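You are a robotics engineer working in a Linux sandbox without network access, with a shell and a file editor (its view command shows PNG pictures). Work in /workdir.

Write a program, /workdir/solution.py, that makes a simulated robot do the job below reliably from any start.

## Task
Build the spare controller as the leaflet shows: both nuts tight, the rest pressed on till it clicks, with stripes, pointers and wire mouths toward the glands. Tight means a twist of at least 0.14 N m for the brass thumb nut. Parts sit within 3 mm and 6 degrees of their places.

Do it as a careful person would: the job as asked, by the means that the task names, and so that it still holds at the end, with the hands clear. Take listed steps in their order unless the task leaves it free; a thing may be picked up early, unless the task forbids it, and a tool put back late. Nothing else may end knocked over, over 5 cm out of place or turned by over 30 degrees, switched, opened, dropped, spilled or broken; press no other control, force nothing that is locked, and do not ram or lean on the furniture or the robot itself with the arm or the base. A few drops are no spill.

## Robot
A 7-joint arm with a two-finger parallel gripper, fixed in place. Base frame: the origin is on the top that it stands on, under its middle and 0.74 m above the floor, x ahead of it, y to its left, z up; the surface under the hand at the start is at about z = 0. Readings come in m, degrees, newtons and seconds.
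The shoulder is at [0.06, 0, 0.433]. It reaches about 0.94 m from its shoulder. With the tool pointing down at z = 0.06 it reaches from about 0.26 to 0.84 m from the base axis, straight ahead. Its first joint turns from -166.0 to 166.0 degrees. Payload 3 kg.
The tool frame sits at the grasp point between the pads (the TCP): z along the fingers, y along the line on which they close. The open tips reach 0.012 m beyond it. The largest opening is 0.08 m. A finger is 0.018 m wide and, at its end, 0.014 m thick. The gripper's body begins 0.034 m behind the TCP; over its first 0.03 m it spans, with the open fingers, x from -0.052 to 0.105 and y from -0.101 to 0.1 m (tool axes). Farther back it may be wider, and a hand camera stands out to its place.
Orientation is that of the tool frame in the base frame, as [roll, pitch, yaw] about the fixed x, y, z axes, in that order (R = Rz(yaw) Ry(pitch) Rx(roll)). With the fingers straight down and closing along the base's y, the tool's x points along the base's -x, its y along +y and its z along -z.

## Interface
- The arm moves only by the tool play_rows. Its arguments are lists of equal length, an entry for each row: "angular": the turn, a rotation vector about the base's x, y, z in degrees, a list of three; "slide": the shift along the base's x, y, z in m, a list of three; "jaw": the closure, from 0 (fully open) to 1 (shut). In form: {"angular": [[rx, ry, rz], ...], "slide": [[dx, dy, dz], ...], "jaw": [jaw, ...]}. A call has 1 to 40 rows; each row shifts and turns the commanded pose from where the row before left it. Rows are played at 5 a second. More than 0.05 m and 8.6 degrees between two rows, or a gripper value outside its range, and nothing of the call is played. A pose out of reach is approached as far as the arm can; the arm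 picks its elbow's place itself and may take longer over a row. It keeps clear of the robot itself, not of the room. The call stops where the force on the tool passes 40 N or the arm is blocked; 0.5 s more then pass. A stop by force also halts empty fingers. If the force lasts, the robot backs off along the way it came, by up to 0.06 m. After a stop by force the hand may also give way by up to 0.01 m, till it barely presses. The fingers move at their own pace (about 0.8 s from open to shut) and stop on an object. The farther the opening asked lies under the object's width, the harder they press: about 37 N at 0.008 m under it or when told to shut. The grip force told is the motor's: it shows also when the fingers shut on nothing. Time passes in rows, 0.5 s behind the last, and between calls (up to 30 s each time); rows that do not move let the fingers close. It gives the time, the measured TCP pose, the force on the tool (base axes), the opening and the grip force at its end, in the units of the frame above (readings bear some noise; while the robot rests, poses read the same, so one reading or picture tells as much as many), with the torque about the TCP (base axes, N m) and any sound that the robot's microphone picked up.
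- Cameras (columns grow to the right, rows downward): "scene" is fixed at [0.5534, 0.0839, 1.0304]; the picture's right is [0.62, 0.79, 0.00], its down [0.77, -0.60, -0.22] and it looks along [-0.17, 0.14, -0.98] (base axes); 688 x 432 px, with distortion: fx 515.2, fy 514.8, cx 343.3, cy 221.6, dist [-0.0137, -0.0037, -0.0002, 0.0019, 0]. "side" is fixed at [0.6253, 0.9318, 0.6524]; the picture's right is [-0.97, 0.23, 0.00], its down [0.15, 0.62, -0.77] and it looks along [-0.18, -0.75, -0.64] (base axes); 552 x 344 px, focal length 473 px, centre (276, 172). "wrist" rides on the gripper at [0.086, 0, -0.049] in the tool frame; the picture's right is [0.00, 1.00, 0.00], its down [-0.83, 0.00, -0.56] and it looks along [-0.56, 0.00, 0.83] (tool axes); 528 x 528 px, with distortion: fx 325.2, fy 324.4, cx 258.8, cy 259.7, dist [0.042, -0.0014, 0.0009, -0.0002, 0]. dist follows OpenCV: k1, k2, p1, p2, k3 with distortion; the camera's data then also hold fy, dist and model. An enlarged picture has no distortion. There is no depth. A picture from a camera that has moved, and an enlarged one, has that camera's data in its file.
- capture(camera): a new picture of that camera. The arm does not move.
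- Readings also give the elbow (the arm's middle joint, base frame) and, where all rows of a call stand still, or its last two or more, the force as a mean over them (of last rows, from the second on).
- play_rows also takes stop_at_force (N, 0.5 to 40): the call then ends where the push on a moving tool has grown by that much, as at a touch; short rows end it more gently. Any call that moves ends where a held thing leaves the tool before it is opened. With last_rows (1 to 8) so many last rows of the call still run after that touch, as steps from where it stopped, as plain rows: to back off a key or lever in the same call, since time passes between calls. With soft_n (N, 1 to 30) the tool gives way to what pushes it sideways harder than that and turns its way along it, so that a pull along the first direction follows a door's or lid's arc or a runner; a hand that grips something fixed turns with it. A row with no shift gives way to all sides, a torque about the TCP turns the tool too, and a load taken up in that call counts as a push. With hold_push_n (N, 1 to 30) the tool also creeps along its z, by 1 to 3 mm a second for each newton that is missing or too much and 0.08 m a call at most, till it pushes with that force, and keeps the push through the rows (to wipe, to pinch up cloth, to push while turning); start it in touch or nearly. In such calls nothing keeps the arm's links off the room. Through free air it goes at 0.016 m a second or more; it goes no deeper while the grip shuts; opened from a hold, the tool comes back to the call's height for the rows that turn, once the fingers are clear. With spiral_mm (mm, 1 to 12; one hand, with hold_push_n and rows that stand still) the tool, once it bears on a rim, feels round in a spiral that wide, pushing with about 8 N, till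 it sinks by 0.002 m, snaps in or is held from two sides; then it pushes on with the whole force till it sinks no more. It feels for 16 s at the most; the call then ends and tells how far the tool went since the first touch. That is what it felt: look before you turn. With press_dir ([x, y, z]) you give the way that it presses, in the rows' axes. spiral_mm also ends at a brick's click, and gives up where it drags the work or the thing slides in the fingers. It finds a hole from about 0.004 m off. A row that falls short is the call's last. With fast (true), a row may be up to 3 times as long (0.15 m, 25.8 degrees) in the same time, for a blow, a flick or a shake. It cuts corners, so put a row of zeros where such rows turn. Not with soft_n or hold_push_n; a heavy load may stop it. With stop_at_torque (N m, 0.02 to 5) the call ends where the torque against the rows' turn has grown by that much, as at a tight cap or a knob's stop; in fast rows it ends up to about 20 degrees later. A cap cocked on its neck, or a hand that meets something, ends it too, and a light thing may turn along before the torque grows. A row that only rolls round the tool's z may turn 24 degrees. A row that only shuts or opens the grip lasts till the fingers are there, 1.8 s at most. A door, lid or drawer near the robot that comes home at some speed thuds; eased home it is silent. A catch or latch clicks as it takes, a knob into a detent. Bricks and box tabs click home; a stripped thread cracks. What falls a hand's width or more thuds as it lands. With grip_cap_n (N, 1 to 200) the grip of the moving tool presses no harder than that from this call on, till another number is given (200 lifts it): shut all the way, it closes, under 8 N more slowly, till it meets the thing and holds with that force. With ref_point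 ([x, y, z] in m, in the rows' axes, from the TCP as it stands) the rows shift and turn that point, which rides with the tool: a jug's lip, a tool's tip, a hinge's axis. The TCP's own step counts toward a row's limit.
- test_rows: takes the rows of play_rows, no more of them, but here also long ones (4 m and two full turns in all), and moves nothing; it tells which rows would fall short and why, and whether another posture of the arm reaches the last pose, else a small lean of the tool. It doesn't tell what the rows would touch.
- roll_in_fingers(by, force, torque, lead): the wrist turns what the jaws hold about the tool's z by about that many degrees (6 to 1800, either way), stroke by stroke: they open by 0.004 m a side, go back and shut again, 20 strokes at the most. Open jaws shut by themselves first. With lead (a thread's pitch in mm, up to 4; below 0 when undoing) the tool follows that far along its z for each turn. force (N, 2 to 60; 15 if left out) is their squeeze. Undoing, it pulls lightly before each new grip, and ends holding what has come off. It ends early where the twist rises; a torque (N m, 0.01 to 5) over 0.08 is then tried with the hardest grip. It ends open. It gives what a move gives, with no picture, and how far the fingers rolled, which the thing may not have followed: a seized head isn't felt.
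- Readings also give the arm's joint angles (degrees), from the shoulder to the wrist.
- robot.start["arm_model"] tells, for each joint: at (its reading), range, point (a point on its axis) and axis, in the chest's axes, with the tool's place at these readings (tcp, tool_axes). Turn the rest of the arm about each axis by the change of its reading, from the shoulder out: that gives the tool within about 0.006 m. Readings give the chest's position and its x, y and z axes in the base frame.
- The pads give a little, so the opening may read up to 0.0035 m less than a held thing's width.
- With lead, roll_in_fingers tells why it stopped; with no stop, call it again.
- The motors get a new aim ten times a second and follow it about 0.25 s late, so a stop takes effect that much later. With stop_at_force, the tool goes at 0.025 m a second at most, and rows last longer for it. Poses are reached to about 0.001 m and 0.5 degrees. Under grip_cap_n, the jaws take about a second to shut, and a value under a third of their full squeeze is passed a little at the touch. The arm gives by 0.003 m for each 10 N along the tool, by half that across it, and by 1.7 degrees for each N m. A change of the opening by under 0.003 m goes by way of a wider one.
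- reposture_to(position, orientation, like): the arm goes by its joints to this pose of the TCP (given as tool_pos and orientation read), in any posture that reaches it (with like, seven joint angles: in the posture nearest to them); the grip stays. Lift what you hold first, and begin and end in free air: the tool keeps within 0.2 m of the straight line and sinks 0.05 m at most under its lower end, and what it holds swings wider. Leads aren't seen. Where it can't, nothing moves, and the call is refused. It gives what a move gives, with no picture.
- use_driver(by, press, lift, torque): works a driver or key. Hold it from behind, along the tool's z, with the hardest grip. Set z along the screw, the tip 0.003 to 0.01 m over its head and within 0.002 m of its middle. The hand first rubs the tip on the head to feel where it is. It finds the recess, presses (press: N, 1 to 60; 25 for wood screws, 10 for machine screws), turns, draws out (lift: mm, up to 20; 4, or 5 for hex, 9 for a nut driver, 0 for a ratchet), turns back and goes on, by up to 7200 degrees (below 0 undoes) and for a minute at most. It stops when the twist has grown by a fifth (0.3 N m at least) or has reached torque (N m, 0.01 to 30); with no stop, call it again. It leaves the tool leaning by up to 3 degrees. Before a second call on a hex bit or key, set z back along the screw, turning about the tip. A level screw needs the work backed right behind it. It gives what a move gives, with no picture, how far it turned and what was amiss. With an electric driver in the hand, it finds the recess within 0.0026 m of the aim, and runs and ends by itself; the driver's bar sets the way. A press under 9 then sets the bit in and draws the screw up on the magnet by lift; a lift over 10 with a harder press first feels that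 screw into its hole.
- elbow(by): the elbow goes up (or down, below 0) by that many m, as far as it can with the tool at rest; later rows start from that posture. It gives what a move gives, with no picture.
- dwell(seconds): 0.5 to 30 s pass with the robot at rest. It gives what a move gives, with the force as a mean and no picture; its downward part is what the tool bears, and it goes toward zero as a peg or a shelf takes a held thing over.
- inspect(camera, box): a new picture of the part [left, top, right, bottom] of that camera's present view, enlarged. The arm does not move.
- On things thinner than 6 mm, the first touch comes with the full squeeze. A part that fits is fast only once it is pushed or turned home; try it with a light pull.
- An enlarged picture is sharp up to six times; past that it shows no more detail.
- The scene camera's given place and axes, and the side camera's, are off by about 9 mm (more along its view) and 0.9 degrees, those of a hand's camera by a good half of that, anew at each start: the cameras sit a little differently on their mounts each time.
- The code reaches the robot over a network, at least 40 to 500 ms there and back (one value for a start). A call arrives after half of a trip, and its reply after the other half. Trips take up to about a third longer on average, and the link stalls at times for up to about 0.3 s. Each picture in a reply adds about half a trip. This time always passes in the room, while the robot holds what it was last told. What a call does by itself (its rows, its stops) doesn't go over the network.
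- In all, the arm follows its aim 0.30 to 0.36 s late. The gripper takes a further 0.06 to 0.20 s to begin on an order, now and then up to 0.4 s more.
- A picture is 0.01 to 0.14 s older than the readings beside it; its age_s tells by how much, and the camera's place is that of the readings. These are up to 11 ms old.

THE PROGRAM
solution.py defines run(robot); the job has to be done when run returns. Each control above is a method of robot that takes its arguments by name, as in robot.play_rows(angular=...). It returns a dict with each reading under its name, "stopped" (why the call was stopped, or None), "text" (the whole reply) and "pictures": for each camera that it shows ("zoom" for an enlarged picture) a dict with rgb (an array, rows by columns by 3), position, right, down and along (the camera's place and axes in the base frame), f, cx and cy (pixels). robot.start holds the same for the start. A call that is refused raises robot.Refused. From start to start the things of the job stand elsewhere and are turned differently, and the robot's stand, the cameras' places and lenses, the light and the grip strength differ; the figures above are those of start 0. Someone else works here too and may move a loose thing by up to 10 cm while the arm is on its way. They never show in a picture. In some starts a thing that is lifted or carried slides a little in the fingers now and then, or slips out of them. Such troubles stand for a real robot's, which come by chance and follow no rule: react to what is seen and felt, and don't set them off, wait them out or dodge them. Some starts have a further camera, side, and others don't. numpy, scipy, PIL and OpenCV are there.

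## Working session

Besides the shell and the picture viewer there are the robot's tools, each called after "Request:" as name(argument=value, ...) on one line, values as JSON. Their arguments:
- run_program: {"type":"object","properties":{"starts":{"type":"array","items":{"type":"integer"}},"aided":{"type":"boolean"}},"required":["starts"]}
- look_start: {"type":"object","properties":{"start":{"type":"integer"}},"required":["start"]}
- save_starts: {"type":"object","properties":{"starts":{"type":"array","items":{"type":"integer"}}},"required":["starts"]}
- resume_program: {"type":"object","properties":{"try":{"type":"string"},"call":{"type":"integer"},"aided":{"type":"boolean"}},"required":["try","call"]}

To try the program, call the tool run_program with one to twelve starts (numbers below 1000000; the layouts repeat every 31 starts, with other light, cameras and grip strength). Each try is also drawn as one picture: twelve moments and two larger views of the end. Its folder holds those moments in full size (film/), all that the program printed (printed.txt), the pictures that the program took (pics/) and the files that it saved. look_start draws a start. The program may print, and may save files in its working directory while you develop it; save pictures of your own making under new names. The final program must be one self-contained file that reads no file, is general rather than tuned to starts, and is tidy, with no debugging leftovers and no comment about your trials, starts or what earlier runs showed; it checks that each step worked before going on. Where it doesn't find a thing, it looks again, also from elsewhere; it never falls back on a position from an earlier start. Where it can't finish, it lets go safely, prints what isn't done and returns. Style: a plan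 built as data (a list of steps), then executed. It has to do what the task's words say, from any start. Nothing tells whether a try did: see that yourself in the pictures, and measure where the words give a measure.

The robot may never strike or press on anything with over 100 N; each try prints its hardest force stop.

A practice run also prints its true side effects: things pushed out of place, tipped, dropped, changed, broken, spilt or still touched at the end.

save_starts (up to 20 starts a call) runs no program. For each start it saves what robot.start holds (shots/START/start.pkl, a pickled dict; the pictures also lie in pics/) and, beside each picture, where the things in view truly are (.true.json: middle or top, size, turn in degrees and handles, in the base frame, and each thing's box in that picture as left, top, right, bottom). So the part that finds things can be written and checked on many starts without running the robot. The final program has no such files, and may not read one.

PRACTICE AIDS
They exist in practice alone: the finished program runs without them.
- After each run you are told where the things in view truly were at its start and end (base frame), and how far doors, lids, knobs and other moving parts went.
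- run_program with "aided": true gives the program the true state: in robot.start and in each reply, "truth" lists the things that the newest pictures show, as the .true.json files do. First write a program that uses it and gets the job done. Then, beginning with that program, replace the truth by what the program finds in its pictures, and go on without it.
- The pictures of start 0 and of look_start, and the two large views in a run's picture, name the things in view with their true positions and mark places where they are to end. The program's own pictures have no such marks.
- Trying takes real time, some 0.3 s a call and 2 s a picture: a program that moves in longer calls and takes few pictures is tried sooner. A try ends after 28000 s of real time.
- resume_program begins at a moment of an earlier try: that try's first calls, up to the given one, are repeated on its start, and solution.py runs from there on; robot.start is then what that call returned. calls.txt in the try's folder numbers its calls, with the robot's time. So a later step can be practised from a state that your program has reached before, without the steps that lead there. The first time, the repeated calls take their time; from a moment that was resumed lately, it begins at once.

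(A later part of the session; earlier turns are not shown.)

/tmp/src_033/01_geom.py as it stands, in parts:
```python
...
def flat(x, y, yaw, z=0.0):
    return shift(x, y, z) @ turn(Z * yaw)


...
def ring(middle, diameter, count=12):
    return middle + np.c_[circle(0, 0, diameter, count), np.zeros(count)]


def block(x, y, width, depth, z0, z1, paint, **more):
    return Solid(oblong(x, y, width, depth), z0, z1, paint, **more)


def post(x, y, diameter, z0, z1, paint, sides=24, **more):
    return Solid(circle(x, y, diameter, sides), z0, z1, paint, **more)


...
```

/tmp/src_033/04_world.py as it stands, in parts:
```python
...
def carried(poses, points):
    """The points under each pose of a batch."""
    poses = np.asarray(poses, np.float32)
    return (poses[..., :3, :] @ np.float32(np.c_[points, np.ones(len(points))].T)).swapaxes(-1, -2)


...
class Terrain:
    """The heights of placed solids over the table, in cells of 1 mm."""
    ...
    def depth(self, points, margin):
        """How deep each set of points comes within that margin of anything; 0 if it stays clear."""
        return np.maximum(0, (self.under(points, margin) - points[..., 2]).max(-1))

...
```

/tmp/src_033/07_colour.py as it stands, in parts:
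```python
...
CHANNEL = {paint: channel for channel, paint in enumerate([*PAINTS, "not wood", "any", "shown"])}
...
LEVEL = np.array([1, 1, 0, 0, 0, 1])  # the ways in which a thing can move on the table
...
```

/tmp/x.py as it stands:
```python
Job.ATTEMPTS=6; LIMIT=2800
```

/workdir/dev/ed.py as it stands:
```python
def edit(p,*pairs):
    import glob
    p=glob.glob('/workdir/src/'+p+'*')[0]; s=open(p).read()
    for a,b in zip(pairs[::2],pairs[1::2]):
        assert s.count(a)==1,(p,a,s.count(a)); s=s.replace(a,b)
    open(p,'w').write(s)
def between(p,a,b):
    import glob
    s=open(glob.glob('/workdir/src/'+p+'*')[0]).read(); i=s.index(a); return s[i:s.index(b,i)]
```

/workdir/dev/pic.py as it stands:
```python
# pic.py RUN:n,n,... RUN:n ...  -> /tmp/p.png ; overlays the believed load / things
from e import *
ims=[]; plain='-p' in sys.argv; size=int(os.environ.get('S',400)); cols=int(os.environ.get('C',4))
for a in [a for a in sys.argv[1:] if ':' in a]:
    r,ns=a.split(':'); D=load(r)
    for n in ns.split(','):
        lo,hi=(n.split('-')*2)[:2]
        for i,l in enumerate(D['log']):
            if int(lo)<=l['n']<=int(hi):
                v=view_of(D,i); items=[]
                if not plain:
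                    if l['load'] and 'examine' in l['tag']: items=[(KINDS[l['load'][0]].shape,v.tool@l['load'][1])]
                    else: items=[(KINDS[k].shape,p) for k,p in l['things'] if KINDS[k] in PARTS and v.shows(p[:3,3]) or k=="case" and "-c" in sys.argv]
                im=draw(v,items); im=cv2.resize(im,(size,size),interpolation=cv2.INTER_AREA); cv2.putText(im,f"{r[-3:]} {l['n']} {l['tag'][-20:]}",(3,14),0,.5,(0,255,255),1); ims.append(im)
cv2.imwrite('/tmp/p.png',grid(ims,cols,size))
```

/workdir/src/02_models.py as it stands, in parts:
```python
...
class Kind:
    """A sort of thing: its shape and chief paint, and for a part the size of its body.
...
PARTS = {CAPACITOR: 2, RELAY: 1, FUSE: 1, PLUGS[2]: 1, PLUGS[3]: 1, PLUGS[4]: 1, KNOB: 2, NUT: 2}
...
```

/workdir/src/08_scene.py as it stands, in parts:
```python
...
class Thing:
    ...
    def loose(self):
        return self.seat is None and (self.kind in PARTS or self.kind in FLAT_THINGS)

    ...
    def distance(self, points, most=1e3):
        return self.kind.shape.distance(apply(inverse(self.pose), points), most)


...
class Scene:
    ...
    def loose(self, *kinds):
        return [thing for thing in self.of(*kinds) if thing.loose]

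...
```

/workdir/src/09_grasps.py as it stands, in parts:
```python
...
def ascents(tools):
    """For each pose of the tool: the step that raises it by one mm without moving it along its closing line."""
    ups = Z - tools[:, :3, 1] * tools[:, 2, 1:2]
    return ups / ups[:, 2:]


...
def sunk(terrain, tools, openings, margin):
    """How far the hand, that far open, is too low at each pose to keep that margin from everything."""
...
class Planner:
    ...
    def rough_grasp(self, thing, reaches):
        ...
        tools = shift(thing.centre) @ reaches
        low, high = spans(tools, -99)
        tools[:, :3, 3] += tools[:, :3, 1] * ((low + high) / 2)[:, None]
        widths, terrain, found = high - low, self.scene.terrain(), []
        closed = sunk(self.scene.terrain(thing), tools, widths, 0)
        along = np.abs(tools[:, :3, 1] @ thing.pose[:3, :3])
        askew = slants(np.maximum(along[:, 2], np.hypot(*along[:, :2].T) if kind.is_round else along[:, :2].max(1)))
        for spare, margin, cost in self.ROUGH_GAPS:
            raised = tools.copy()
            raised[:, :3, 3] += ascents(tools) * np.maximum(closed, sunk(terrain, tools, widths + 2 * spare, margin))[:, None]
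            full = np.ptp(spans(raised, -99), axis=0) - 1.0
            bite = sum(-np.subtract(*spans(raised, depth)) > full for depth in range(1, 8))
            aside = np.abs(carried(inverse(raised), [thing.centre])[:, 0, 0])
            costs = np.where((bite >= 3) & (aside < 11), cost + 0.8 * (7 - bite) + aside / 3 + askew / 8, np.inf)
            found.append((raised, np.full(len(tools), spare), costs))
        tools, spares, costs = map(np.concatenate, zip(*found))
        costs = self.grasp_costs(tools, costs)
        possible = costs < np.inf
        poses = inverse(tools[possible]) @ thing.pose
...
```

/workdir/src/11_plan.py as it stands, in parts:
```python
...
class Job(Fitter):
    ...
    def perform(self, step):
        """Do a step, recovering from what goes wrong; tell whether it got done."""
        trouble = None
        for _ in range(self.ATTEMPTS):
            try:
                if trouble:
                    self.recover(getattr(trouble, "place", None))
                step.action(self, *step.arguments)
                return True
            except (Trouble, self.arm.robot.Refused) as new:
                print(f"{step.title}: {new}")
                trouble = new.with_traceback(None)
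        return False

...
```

```bash
cd /workdir; grep -n '.\{126,\}' src/*.py | cut -c1-200
```

```text
src/02_models.py:109:PLATE = Kind("robot's plate", [block(-26, 42.5, 346, 345, 68, 102, "not wood"), post(0, 0, 270, 0, 68, "not wood", 16)], "not wood")
src/04_world.py:51:        columns, rows = (np.clip(points[..., k] - (self.CORNER[k] - 0.5), 0, self.CELLS[1 - k] - 1).astype(np.int32) for k in (0, 1))
src/04_world.py:66:        return np.concatenate([self.depth(carried(some, points), margin) for some in np.array_split(poses, 1 + len(poses) // 200)])
src/06_arm.py:124:        detours = [[(share, end + share * self.TUCKS * (self.TUCKED - end)) for share in (0, 0.08, 0.2, 0.45, 0.7, 1)] + [(0.5, high)]
src/07_colour.py:64:    coarse = cv2.resize(40 * (tone[..., 2] + np.float32(0.6) * on_board), None, fx=0.25 / scale, fy=0.25 / scale, interpolation=cv2.INTER_AREA)
src/07_colour.py:93:        columns, rows = (np.clip(one * near + 0.5, 0, int(most) - 1).astype(np.int32) for one, most in zip((across, down), view.size))
src/07_colour.py:112:    scores, shown = (np.bincount(skin.channels, paint_scores(one, [pose], views, others)[0], len(CHANNEL)) for one in (skin, plain))
src/07_colour.py:209:    poses = np.array([case @ flat(x, y, yaw) for x in range(-100, 161, 40) for y in range(110, 221, 15) for yaw in (-8, 0, 8)])
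src/07_colour.py:211:    fits = [fit_edges(LEAFLET.shape, pose @ shift(x, 0, 0), views, (10, 6, 3), 10 * LEVEL + 1e-3) for x in (-28, -14, 0, 14, 28)]
src/08_scene.py:67:        np.maximum(self.heights, cv2.resize(np.int16(heights), Terrain.CELLS[::-1], interpolation=cv2.INTER_NEAREST), out=self.heights)
src/08_scene.py:259:        if any(np.median(thing.distance(ring(part.centre, 11))) < 2 for thing in self.things if thing not in self.loose(*PARTS)):
src/08_scene.py:340:        pose, support = fit_edges(shape, thing.pose, [view], (2.5, 1.5, 1), np.array([1, 1, 1e-3, 1e-3, 1e-3, 2]), others=others)
src/09_grasps.py:80:                               for side in range(0, 360, 10) for tilt in (-30, -22, -12, 0, 15, 30, 42) for aside in range(-8, 9, 4)]
src/09_grasps.py:95:        """The costs with the arm's strain at these poses and above them, and their nearness to unknown things and to failures."""
src/09_grasps.py:173:            raised[:, :3, 3] += ascents(tools) * np.maximum(closed, sunk(terrain, tools, widths + 2 * spare, margin))[:, None]
src/09_grasps.py:262:                lacks = np.maximum(sunk(terrain, path, hold.width, 1), others.sunk(path @ poses[steps], hold.kind.shape.corners, 4))
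```

```bash
cd /workdir/dev; export OMP_NUM_THREADS=1; cat > t2.py <<'EOF'
from ed import *
edit('02','''PLATE = Kind("robot's plate", [block(-26, 42.5, 346, 345, 68, 102, "not wood"), post(0, 0, 270, 0, 68, "not wood", 16)], "not wood")''',
'''PLATE = Kind("robot's plate", [block(-26, 42.5, 346, 345, 68, 102, "not wood"), post(0, 0, 270, 0, 68, "not wood", 16)],
             "not wood")''')
edit('04','''self.CELLS[1 - k] - 1).astype(np.int32) for k in (0, 1))''','''self.CELLS[1 - k] - 1).astype(np.int32)
                         for k in (0, 1))''',
'''        return np.concatenate([self.depth(carried(some, points), margin) for some in np.array_split(poses, 1 + len(poses) // 200)])''',
'''        batches = np.array_split(poses, 1 + len(poses) // 200)
        return np.concatenate([self.depth(carried(some, points), margin) for some in batches])''')
edit('06','''for share in (0, 0.08, 0.2, 0.45, 0.7, 1)] + [(0.5, high)]
                   for end, high in zip(ends, lifted)]''','''for share in (0, 0.08, 0.2, 0.45, 0.7, 1)]
                   + [(0.5, high)] for end, high in zip(ends, lifted)]''')
edit('07','''None, fx=0.25 / scale, fy=0.25 / scale, interpolation=cv2.INTER_AREA)''','''None,
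                        fx=0.25 / scale, fy=0.25 / scale, interpolation=cv2.INTER_AREA)''',
'''.astype(np.int32) for one, most in zip((across, down), view.size))''','''.astype(np.int32)
                         for one, most in zip((across, down), view.size))''',
'''len(CHANNEL)) for one in (skin, plain))''','''len(CHANNEL))
                     for one in (skin, plain))''',
'''    poses = np.array([case @ flat(x, y, yaw) for x in range(-100, 161, 40) for y''','''    poses = np.array([case @ flat(x, y, yaw)
                      for x in range(-100, 161, 40) for y''',
'''10 * LEVEL + 1e-3) for x in (-28, -14, 0, 14, 28)]''','''10 * LEVEL + 1e-3)
            for x in (-28, -14, 0, 14, 28)]''')
edit('08','''        np.maximum(self.heights, cv2.resize(np.int16(heights), Terrain.CELLS[::-1], interpolation=cv2.INTER_NEAREST), out=self.heights)''',
'''        fine = cv2.resize(np.int16(heights), Terrain.CELLS[::-1], interpolation=cv2.INTER_NEAREST)
        np.maximum(self.heights, fine, out=self.heights)''',
'''        if any(np.median(thing.distance(ring(part.centre, 11))) < 2 for thing in self.things if thing not in self.loose(*PARTS)):''',
'''        fixtures = [thing for thing in self.things if thing not in self.loose(*PARTS)]
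        if any(np.median(thing.distance(ring(part.centre, 11))) < 2 for thing in fixtures):''',
'''(2.5, 1.5, 1), np.array([1, 1, 1e-3, 1e-3, 1e-3, 2]), others=others)''','''(2.5, 1.5, 1), (1, 1, 1e-3, 1e-3, 1e-3, 2), others=others)''')
edit('09','''for tilt in (-30, -22, -12, 0, 15, 30, 42) for aside in range(-8, 9, 4)]
                              for bank in (0, -15, 15, -27, 27)])''','''for tilt in (-30, -22, -12, 0, 15, 30, 42)
                               for aside in range(-8, 9, 4)] for bank in (0, -15, 15, -27, 27)])''',
'''"""The costs with the arm's strain at these poses and above them, and their nearness to unknown things and to failures."""''',
'''"""The costs with the arm's strain at and above these poses, and their nearness to unknown things and failures."""''',
'''            raised = tools.copy()
            raised[:, :3, 3] += ascents(tools) * np.maximum(closed, sunk(terrain, tools, widths + 2 * spare, margin))[:, None]
''','''            raised, lifts = tools.copy(), np.maximum(closed, sunk(terrain, tools, widths + 2 * spare, margin))
            raised[:, :3, 3] += ascents(tools) * lifts[:, None]
''',
'''sunk(terrain, path, hold.width, 1), others.sunk(''','''sunk(terrain, path, hold.width, 1),
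                                   others.sunk(''')
edit('11','''            except (Trouble, self.arm.robot.Refused) as new:''','''            except (Trouble, ValueError, self.arm.robot.Refused) as new:  # a fit fails by ValueError if it gets no views''')
EOF
python3 t2.py; cd ..; echo 'LIMIT=3300' > /tmp/x.py; ./mk dev/hook.py /tmp/x.py; python3 -c "import solution"; rm -rf /tmp/src_035; cp -r src /tmp/src_035; grep -n "ValueError" src/*
```

```text
src/11_plan.py:109:            except (Trouble, ValueError, self.arm.robot.Refused) as new:  # a fit fails by ValueError if it gets no views
```

Request:
run_program(starts=[153,127,128,129,130,131,132], aided=true)

```text
start 153: the program ran to its end; ended at 1860 s after 677 calls; force stops 0; side effects: none; picture: runs/035_start153/film.png
truly, at the start (base frame, m): circuit board middle [0.681, 0.391, 0.013], turned -132.0 degrees; capacitor middle [0.279, 0.141, 0.011], turned -21.0 degrees; capacitor middle [0.425, 0.298, 0.011], turned 29.0 degrees; relay middle [0.32, 0.215, 0.009], turned 35.0 degrees; blade fuse middle [0.454, 0.069, 0.009], turned 4.0 degrees; two-way terminal plug middle [0.247, -0.121, 0.012], turned 95.0 degrees; three-way terminal plug middle [0.319, -0.238, 0.012], turned 5.0 degrees; four-way terminal plug middle [0.186, 0.088, 0.012], turned -109.0 degrees; control knob middle [0.464, 0.405, 0.009], turned -47.0 degrees; control knob middle [0.769, 0.265, 0.009], turned -150.0 degrees; brass thumb nut middle [0.466, 0.208, 0.01], turned -10.0 degrees; brass thumb nut middle [0.507, 0.339, 0.01], turned -161.0 degrees; leaflet middle [0.626, -0.079, 0.133], turned -132.0 degrees; short parts holder middle [0.424, -0.071, 0.007], turned -135.0 degrees; long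 parts holder middle [0.35, -0.025, 0.007], turned -135.0 degrees
truly, at the end (base frame, m): circuit board middle [0.548, 0.144, 0.029], turned -135.0 degrees; capacitor middle [0.597, 0.146, 0.04], turned -135.0 degrees; capacitor middle [0.574, 0.123, 0.04], turned -135.0 degrees; relay middle [0.583, 0.182, 0.036], turned 45.0 degrees; blade fuse middle [0.521, 0.117, 0.034], turned 45.0 degrees; two-way terminal plug middle [0.558, 0.205, 0.032], turned -135.0 degrees; three-way terminal plug middle [0.531, 0.178, 0.031], turned -135.0 degrees; four-way terminal plug middle [0.5, 0.147, 0.031], turned -135.0 degrees; control knob middle [0.548, 0.096, 0.035], turned -135.0 degrees; control knob middle [0.525, 0.073, 0.035], turned -137.0 degrees; brass thumb nut middle [0.487, 0.104, 0.027], turned -36.0 degrees; brass thumb nut middle [0.624, 0.17, 0.027], turned -160.0 degrees; long parts holder middle [0.35, -0.025, 0.007], turned -135.0 degrees; short parts holder middle [0.424, -0.071, 0.007], turned -135.0 degrees; leaflet middle [0.626, -0.079, 0.133], turned -132.0 degrees
[118 308] stock lacking [] 470 MB
[309 862] enter capacitor False [ 1.   0.3  7.3 -0.2 -0.4 -0.3]
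[412 1157] enter relay False [-0.9 -1.   5.9  1.  -0.6  0.6]
[433 1215] fuse: the fuse wasn't caught by the fingers
[677 1860] The controller is built.
[677 1860] end 151 pictures 2060 s real 131 s cpu 478 MB

start 127: the program ran to its end; ended at 1510 s after 635 calls; force stops 1, the hardest at 40 N; side effects: none; picture: runs/035_start127/film.png
truly, at the start (base frame, m): circuit board middle [0.155, 0.387, 0.013], turned -179.0 degrees; capacitor middle [0.28, 0.248, 0.011], turned -15.0 degrees; capacitor middle [0.412, 0.384, 0.019], turned -96.0 degrees; relay middle [0.653, 0.463, 0.012], turned -157.0 degrees; blade fuse middle [0.637, 0.198, 0.004], turned 112.0 degrees; two-way terminal plug middle [0.389, 0.343, 0.02], turned 91.0 degrees; three-way terminal plug middle [0.522, 0.289, 0.012], turned 152.0 degrees; four-way terminal plug middle [0.384, 0.149, 0.012], turned -41.0 degrees; control knob middle [0.509, 0.223, 0.009], turned -155.0 degrees; control knob middle [0.395, 0.456, 0.009], turned -146.0 degrees; brass thumb nut middle [0.329, 0.461, 0.01], turned 92.0 degrees; brass thumb nut middle [0.462, 0.149, 0.01], turned -55.0 degrees; long parts holder middle [0.67, 0.315, 0.007], turned 0.0 degrees; short parts holder middle [0.601, 0.43, 0.007], turned -11.0 degrees
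truly, at the end (base frame, m): circuit board middle [0.409, 0.335, 0.029], turned 0.0 degrees; capacitor middle [0.405, 0.368, 0.04], turned 0.0 degrees; capacitor middle [0.374, 0.368, 0.041], turned 0.0 degrees; relay middle [0.357, 0.333, 0.036], turned 0.0 degrees; blade fuse middle [0.447, 0.335, 0.034], turned 0.0 degrees; two-way terminal plug middle [0.359, 0.299, 0.031], turned 0.0 degrees; three-way terminal plug middle [0.398, 0.299, 0.032], turned -1.0 degrees; four-way terminal plug middle [0.442, 0.299, 0.031], turned 0.0 degrees; control knob middle [0.475, 0.369, 0.035], turned -1.0 degrees; control knob middle [0.443, 0.369, 0.035], turned 3.0 degrees; brass thumb nut middle [0.338, 0.371, 0.027], turned 110.0 degrees; brass thumb nut middle [0.482, 0.321, 0.027], turned -101.0 degrees; leaflet middle [0.489, 0.589, 0.133], turned -2.0 degrees
[114 256] stock lacking [] 470 MB
[427 1036] relay: the relay wasn't caught by the fingers
[635 1510] The controller is built.
[635 1510] end 148 pictures 1771 s real 144 s cpu 470 MB

start 128: the program ran to its end; ended at 728 s after 312 calls; force stops 0; side effects: none; picture: runs/035_start128/film.png
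truly, at the start (base frame, m): circuit board middle [0.122, 0.279, 0.013], turned -4.0 degrees; capacitor middle [0.457, 0.174, 0.011], turned 40.0 degrees; capacitor middle [0.462, 0.07, 0.011], turned -168.0 degrees; relay middle [0.395, 0.244, 0.017], turned -179.0 degrees; blade fuse middle [0.711, 0.258, 0.007], turned -128.0 degrees; two-way terminal plug middle [0.41, 0.146, 0.012], turned 136.0 degrees; three-way terminal plug middle [0.646, 0.225, 0.018], turned 66.0 degrees; four-way terminal plug middle [0.485, 0.369, 0.012], turned -154.0 degrees; control knob middle [0.278, 0.383, 0.009], turned 124.0 degrees; brass thumb nut middle [0.226, 0.162, 0.01], turned -132.0 degrees; brass thumb nut middle [0.371, 0.138, 0.01], turned -15.0 degrees; long parts holder middle [0.594, 0.232, 0.007], turned 14.0 degrees; short parts holder middle [0.6, 0.35, 0.007], turned 0.0 degrees
truly, at the end (base frame, m): circuit board middle [0.127, 0.203, 0.013], turned 20.0 degrees; capacitor middle [0.457, 0.174, 0.011], turned 40.0 degrees; capacitor middle [0.462, 0.07, 0.011], turned -168.0 degrees; relay middle [0.553, -0.013, 0.009], turned -180.0 degrees; blade fuse middle [0.711, 0.258, 0.007], turned -128.0 degrees; two-way terminal plug middle [0.41, 0.146, 0.012], turned 136.0 degrees; three-way terminal plug middle [0.646, 0.225, 0.018], turned 66.0 degrees; four-way terminal plug middle [0.485, 0.369, 0.012], turned -154.0 degrees; control knob middle [0.136, 0.528, 0.009], turned 138.0 degrees; control knob middle [0.278, 0.383, 0.009], turned 124.0 degrees; brass thumb nut middle [0.226, 0.162, 0.01], turned -132.0 degrees; brass thumb nut middle [0.371, 0.138, 0.01], turned -15.0 degrees; leaflet middle [0.385, 0.528, 0.133], turned 4.0 degrees
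[114 253] stock lacking [] 471 MB
[144 320] board onto the studs: the circuit board isn't where it was expected
[158 347] board onto the studs: the circuit board leaves the fingers no room
[173 382] board onto the studs: the circuit board leaves the fingers no room
[186 414] board onto the studs: the circuit board leaves the fingers no room
[200 445] board onto the studs: the circuit board leaves the fingers no room
[215 482] board onto the studs: the circuit board leaves the fingers no room
[227 509] board onto the studs: the circuit board leaves the fingers no room
[239 538] board onto the studs: the circuit board leaves the fingers no room
[251 568] board onto the studs: the circuit board leaves the fingers no room
[263 596] board onto the studs: the circuit board leaves the fingers no room
[275 628] board onto the studs: the circuit board leaves the fingers no room
[287 656] board onto the studs: the circuit board leaves the fingers no room
[299 689] board onto the studs: the circuit board leaves the fingers no room
[311 722] board onto the studs: the circuit board leaves the fingers no room
[312 728] Not done: board onto the studs; both nuts tight; check of the board; both capacitors; relay; fuse; two-way plug; three-way plug; four-way plug; both knobs; last check
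[312 728] end 139 pictures 877 s real 167 s cpu 471 MB

start 129: the program ran to its end; ended at 1966 s after 764 calls; force stops 0; side effects: none; picture: runs/035_start129/film.png
truly, at the start (base frame, m): circuit board middle [0.414, 0.146, 0.013], turned -90.0 degrees; capacitor middle [0.232, 0.356, 0.011], turned 168.0 degrees; capacitor middle [0.776, 0.218, 0.011], turned -96.0 degrees; relay middle [0.513, 0.141, 0.009], turned -141.0 degrees; blade fuse middle [0.755, 0.446, 0.004], turned 118.0 degrees; two-way terminal plug middle [0.489, 0.31, 0.02], turned -67.0 degrees; three-way terminal plug middle [0.826, 0.287, 0.012], turned -179.0 degrees; four-way terminal plug middle [0.517, 0.389, 0.012], turned 92.0 degrees; control knob middle [0.058, 0.407, 0.009], turned 19.0 degrees; control knob middle [0.351, 0.439, 0.009], turned -148.0 degrees; brass thumb nut middle [0.5, 0.231, 0.01], turned -28.0 degrees; brass thumb nut middle [0.56, 0.203, 0.01], turned -83.0 degrees; leaflet middle [0.463, 0.595, 0.133], turned 1.0 degrees
truly, at the end (base frame, m): circuit board middle [0.411, 0.335, 0.029], turned -1.0 degrees; capacitor middle [0.406, 0.368, 0.04], turned -1.0 degrees; capacitor middle [0.374, 0.368, 0.04], turned -1.0 degrees; relay middle [0.359, 0.333, 0.035], turned 179.0 degrees; blade fuse middle [0.449, 0.334, 0.033], turned -1.0 degrees; two-way terminal plug middle [0.36, 0.3, 0.031], turned -1.0 degrees; three-way terminal plug middle [0.398, 0.299, 0.031], turned -1.0 degrees; four-way terminal plug middle [0.442, 0.298, 0.031], turned 0.0 degrees; control knob middle [0.445, 0.368, 0.035], turned 1.0 degrees; control knob middle [0.477, 0.368, 0.035], turned 0.0 degrees; brass thumb nut middle [0.338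, 0.371, 0.027], turned -45.0 degrees; brass thumb nut middle [0.482, 0.321, 0.027], turned -72.0 degrees; leaflet middle [0.463, 0.595, 0.133], turned 1.0 degrees
[116 276] stock lacking [] 467 MB
[352 922] enter capacitor False [ 0.6  0.7  7.5 -0.   0.2 -0.7]
[360 952] enter capacitor False [ 0.  -0.9  7.6 -0.2 -0.3 -0.8]
[369 984] enter capacitor False [ 0.7  0.8  7.3  0.  -0.  -0.1]
[378 1016] enter capacitor False [ 0.4 -0.4  7.7  0.2  0.1 -0.8]
[658 1705] seated 4-way plug 2 True [-1.4 -0.5  5.2 -4.7 -0.8 -0.5] 0.28 1.25 err [-1.4 -0.8  3.7] yaw -0 tilt 5/9 click
[663 1715] seated 4-way plug 4 True [-1.   0.5  3.2  0.8  0.1  0.4] 0.24 1.2 err [-0.9 -0.3  1.8] yaw 1 tilt 1/9 click
[764 1966] The controller is built.
[764 1966] end 177 pictures 2120 s real 152 s cpu 467 MB

start 130: the program ran to its end; ended at 1959 s after 812 calls; force stops 0; side effects: none; picture: runs/035_start130/film.png
truly, at the start (base frame, m): circuit board middle [0.232, 0.663, 0.013], turned -114.0 degrees; capacitor middle [0.217, 0.24, 0.011], turned -149.0 degrees; capacitor middle [0.461, 0.337, 0.011], turned -46.0 degrees; relay middle [0.407, -0.012, 0.009], turned 153.0 degrees; blade fuse middle [0.22, 0.491, 0.004], turned -179.0 degrees; two-way terminal plug middle [0.192, 0.427, 0.012], turned 116.0 degrees; three-way terminal plug middle [0.355, 0.418, 0.02], turned 40.0 degrees; four-way terminal plug middle [0.231, 0.324, 0.012], turned 108.0 degrees; control knob middle [0.465, 0.42, 0.009], turned 3.0 degrees; control knob middle [0.45, 0.727, 0.009], turned 82.0 degrees; brass thumb nut middle [0.237, 0.137, 0.01], turned 50.0 degrees; brass thumb nut middle [0.449, 0.354, 0.01], turned -84.0 degrees
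truly, at the end (base frame, m): circuit board middle [0.334, 0.441, 0.029], turned -90.0 degrees; capacitor middle [0.367, 0.476, 0.04], turned -90.0 degrees; capacitor middle [0.367, 0.445, 0.041], turned -90.0 degrees; relay middle [0.332, 0.493, 0.035], turned -90.0 degrees; blade fuse middle [0.334, 0.403, 0.033], turned -90.0 degrees; two-way terminal plug middle [0.298, 0.49, 0.031], turned -90.0 degrees; three-way terminal plug middle [0.298, 0.453, 0.031], turned -90.0 degrees; four-way terminal plug middle [0.298, 0.408, 0.031], turned -90.0 degrees; control knob middle [0.368, 0.407, 0.035], turned -91.0 degrees; control knob middle [0.368, 0.375, 0.035], turned -91.0 degrees; brass thumb nut middle [0.321, 0.368, 0.027], turned 10.0 degrees; brass thumb nut middle [0.371, 0.512, 0.027], turned -83.0 degrees; long parts holder middle [0.315, 0.18, 0.007], turned -90.0 degrees; short parts holder middle [0.4, 0.2, 0.007], turned -90.0 degrees; leaflet middle [0.589, 0.44, 0.133], turned -90.0 degrees
[168 360] stock lacking [] 477 MB
[633 1524] four-way plug: the 4-way plug isn't where it was expected
[706 1696] enter 4-way plug False [-10.    0.    1.1   0.3  -0.4  -1.5]
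[812 1959] The controller is built.
[812 1959] end 203 pictures 2157 s real 171 s cpu 477 MB

start 131: the program ran to its end; ended at 1776 s after 691 calls; force stops 0; side effects: none; picture: runs/035_start131/film.png
truly, at the start (base frame, m): circuit board middle [0.127, 0.349, 0.013], turned -26.0 degrees; capacitor middle [0.37, 0.333, 0.011], turned 47.0 degrees; capacitor middle [0.713, 0.383, 0.011], turned 66.0 degrees; relay middle [0.474, 0.196, 0.02], turned -100.0 degrees; blade fuse middle [0.378, 0.268, 0.022], turned 70.0 degrees; two-way terminal plug middle [0.511, 0.068, 0.012], turned 51.0 degrees; three-way terminal plug middle [0.651, 0.054, 0.012], turned 82.0 degrees; four-way terminal plug middle [0.765, 0.139, 0.012], turned -31.0 degrees; control knob middle [0.463, 0.125, 0.009], turned 34.0 degrees; control knob middle [0.253, 0.298, 0.009], turned 158.0 degrees; brass thumb nut middle [0.289, 0.094, 0.01], turned 32.0 degrees; brass thumb nut middle [0.591, 0.136, 0.01], turned -78.0 degrees; long parts holder middle [0.72, 0.215, 0.007], turned 0.0 degrees; short parts holder middle [0.657, 0.315, 0.007], turned -18.0 degrees
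truly, at the end (base frame, m): circuit board middle [0.461, 0.235, 0.029], turned 0.0 degrees; capacitor middle [0.457, 0.268, 0.04], turned 0.0 degrees; capacitor middle [0.425, 0.269, 0.04], turned 0.0 degrees; relay middle [0.409, 0.234, 0.035], turned 0.0 degrees; blade fuse middle [0.499, 0.235, 0.033], turned 0.0 degrees; two-way terminal plug middle [0.411, 0.2, 0.031], turned 0.0 degrees; three-way terminal plug middle [0.449, 0.2, 0.031], turned 0.0 degrees; four-way terminal plug middle [0.493, 0.199, 0.031], turned 0.0 degrees; control knob middle [0.527, 0.27, 0.035], turned 0.0 degrees; control knob middle [0.495, 0.269, 0.035], turned -1.0 degrees; brass thumb nut middle [0.388, 0.271, 0.027], turned -4.0 degrees; brass thumb nut middle [0.532, 0.221, 0.027], turned -143.0 degrees; leaflet middle [0.46, 0.489, 0.133], turned 0.0 degrees; short parts holder middle [0.657, 0.315, 0.007], turned -18.0 degrees
[118 310] stock lacking [] 470 MB
[397 1064] both capacitors: the capacitor has slipped out of the fingers
[634 1631] seated knob 2 True [-0.1  0.4  1.3 -0.1 -0.7 11.8] 0.49 1.37 err [-0.6  0.1  1.2] yaw -1 tilt 1/0 click
[639 1646] seated knob 4 True [-0.4 -0.   0.6 -0.1  0.  13.9] 0.52 1.48 err [-0.7 -0.4  0.5] yaw 1 tilt 0/0 click
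[650 1676] seated knob 2 True [ 0.   0.1  0.4  0.2  0.7 10.5] 0.5 1.65 err [-0.2 -0.3  0.3] yaw -2 tilt 1/0 
[654 1689] seated knob 4 True [ 0.  -0.1  0.4 -0.   0.1 14.1] 0.51 1.58 err [-0.3 -0.4  0.3] yaw 1 tilt 0/0 
[654 1689] both knobs: the knob doesn't sit in its place
[691 1776] The controller is built.
[691 1776] end 161 pictures 1963 s real 149 s cpu 470 MB

start 132: the program ran to its end; ended at 1491 s after 642 calls; force stops 0; side effects: none; picture: runs/035_start132/film.png
truly, at the start (base frame, m): circuit board middle [0.295, 0.177, 0.013], turned -140.0 degrees; capacitor middle [0.45, -0.104, 0.019], turned 83.0 degrees; capacitor middle [0.351, -0.158, 0.011], turned -98.0 degrees; relay middle [0.839, -0.263, 0.009], turned -170.0 degrees; blade fuse middle [0.445, -0.201, 0.004], turned -179.0 degrees; two-way terminal plug middle [0.588, -0.401, 0.012], turned 175.0 degrees; three-way terminal plug middle [0.375, -0.2, 0.012], turned -69.0 degrees; four-way terminal plug middle [0.567, -0.335, 0.012], turned 149.0 degrees; control knob middle [0.585, -0.06, 0.009], turned 84.0 degrees; control knob middle [0.398, -0.161, 0.009], turned 31.0 degrees; brass thumb nut middle [0.495, -0.238, 0.01], turned -133.0 degrees; brass thumb nut middle [0.542, 0.047, 0.01], turned 44.0 degrees; long parts holder middle [0.626, -0.251, 0.007], turned -45.0 degrees; short parts holder middle [0.672, -0.177, 0.007], turned -45.0 degrees; leaflet middle [0.646, 0.127, 0.133], turned -45.0 degrees
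truly, at the end (base frame, m): circuit board middle [0.456, -0.052, 0.029], turned -45.0 degrees; capacitor middle [0.454, -0.003, 0.041], turned -45.0 degrees; capacitor middle [0.477, -0.026, 0.04], turned -45.0 degrees; relay middle [0.418, -0.017, 0.035], turned 135.0 degrees; blade fuse middle [0.483, -0.079, 0.033], turned -45.0 degrees; two-way terminal plug middle [0.395, -0.042, 0.031], turned -45.0 degrees; three-way terminal plug middle [0.422, -0.069, 0.031], turned -45.0 degrees; four-way terminal plug middle [0.453, -0.101, 0.031], turned -45.0 degrees; control knob middle [0.527, -0.075, 0.035], turned -45.0 degrees; control knob middle [0.504, -0.052, 0.035], turned -44.0 degrees; brass thumb nut middle [0.497, -0.114, 0.027], turned -158.0 degrees; brass thumb nut middle [0.431, 0.023, 0.027], turned 51.0 degrees; leaflet middle [0.646, 0.127, 0.133], turned -45.0 degrees; short parts holder middle [0.675, -0.17, 0.007], turned -39.0 degrees; long parts holder middle [0.626, -0.251, 0.007], turned -45.0 degrees
[116 265] stock lacking [] 469 MB
[359 873] enter capacitor False [6.3 8.3 5.4 0.  0.3 0.8]
[368 891] enter capacitor False [ 1.8  2.4  6.8 -0.7  0.5  0.4]
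[456 1083] fuse: the fuse wasn't caught by the fingers
[642 1491] The controller is built.
[642 1491] end 157 pictures 1735 s real 144 s cpu 469 MB
```

```bash
cd /workdir; export OMP_NUM_THREADS=1; diff -rq src /tmp/src_035; dev/show 035_start128 114 175 | grep '>>' | cut -c1-200; S=500 C=3 python3 dev/pic.py 035_start128:144-160; grep -h -i -E "passe" runs/035_start127/full.txt | cut -c1-300
```

```text
>> confirm relay [ 0.4  0.  -0.  -0.   0.  -0.1] 0.6 1.97 err [-0.6 -0.9  0.3] yaw -1 tilt 90/90
>> settled [-0.51 -0.42  0.4   0.2   0.1   0.32]
>> move table
>> study orange [552. -18.   9.] relay [553. -18.   9.] t90 err [ 0.1 -1.5 -0.1] yaw 1 tilt 90/90 like 1.20 sup 0.42
>> flat circuit board 0.57 err [-0.3 -1.6  0. ] yaw 0 tilt 0/0
>> grasp circuit board [122. 277.  13.] 3.4 lean 0 w 32 bite 8.8 spare 6.0 
>> confirm circuit board [ 0.9  0.8 -0.  -0.   0.  -0.7] 0.03 -1.55 err [-5.3 74.4  0. ] yaw -24 tilt 0/0
>> board onto the studs: the circuit board isn't where it was expected
>> flat circuit board 0.21 err [ 0.2 -0.9 -0. ] yaw -0 tilt 0/0
>> flat circuit board 0.35 err [-0.1 -1.2  0. ] yaw -0 tilt 0/0
>> grasp circuit board [127. 202.  13.] inf False
>> board onto the studs: the circuit board leaves the fingers no room
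>> flat circuit board 0.23 err [ 0.1 -0.7 -0. ] yaw -0 tilt 0/0
>> flat circuit board 0.44 err [ 0.  -0.5 -0. ] yaw -0 tilt 0/0
>> grasp circuit board [127. 202.  13.] inf False
>> board onto the studs: the circuit board leaves the fingers no room
181 425 enter 3 {'hold_push_n': 10, 'spiral_mm': 4, 'press_dir': [0, 0, -1]} [409.6 335.2  42.3] t1 F[1.9, -0.2, -0.3] w17.6 the tool went since the first touch: [-0.0016, -0.001, 0.0] | stopped in row 3: the force on the tool passed its limit at 40 N (the readings are from after the stop); the comm
```

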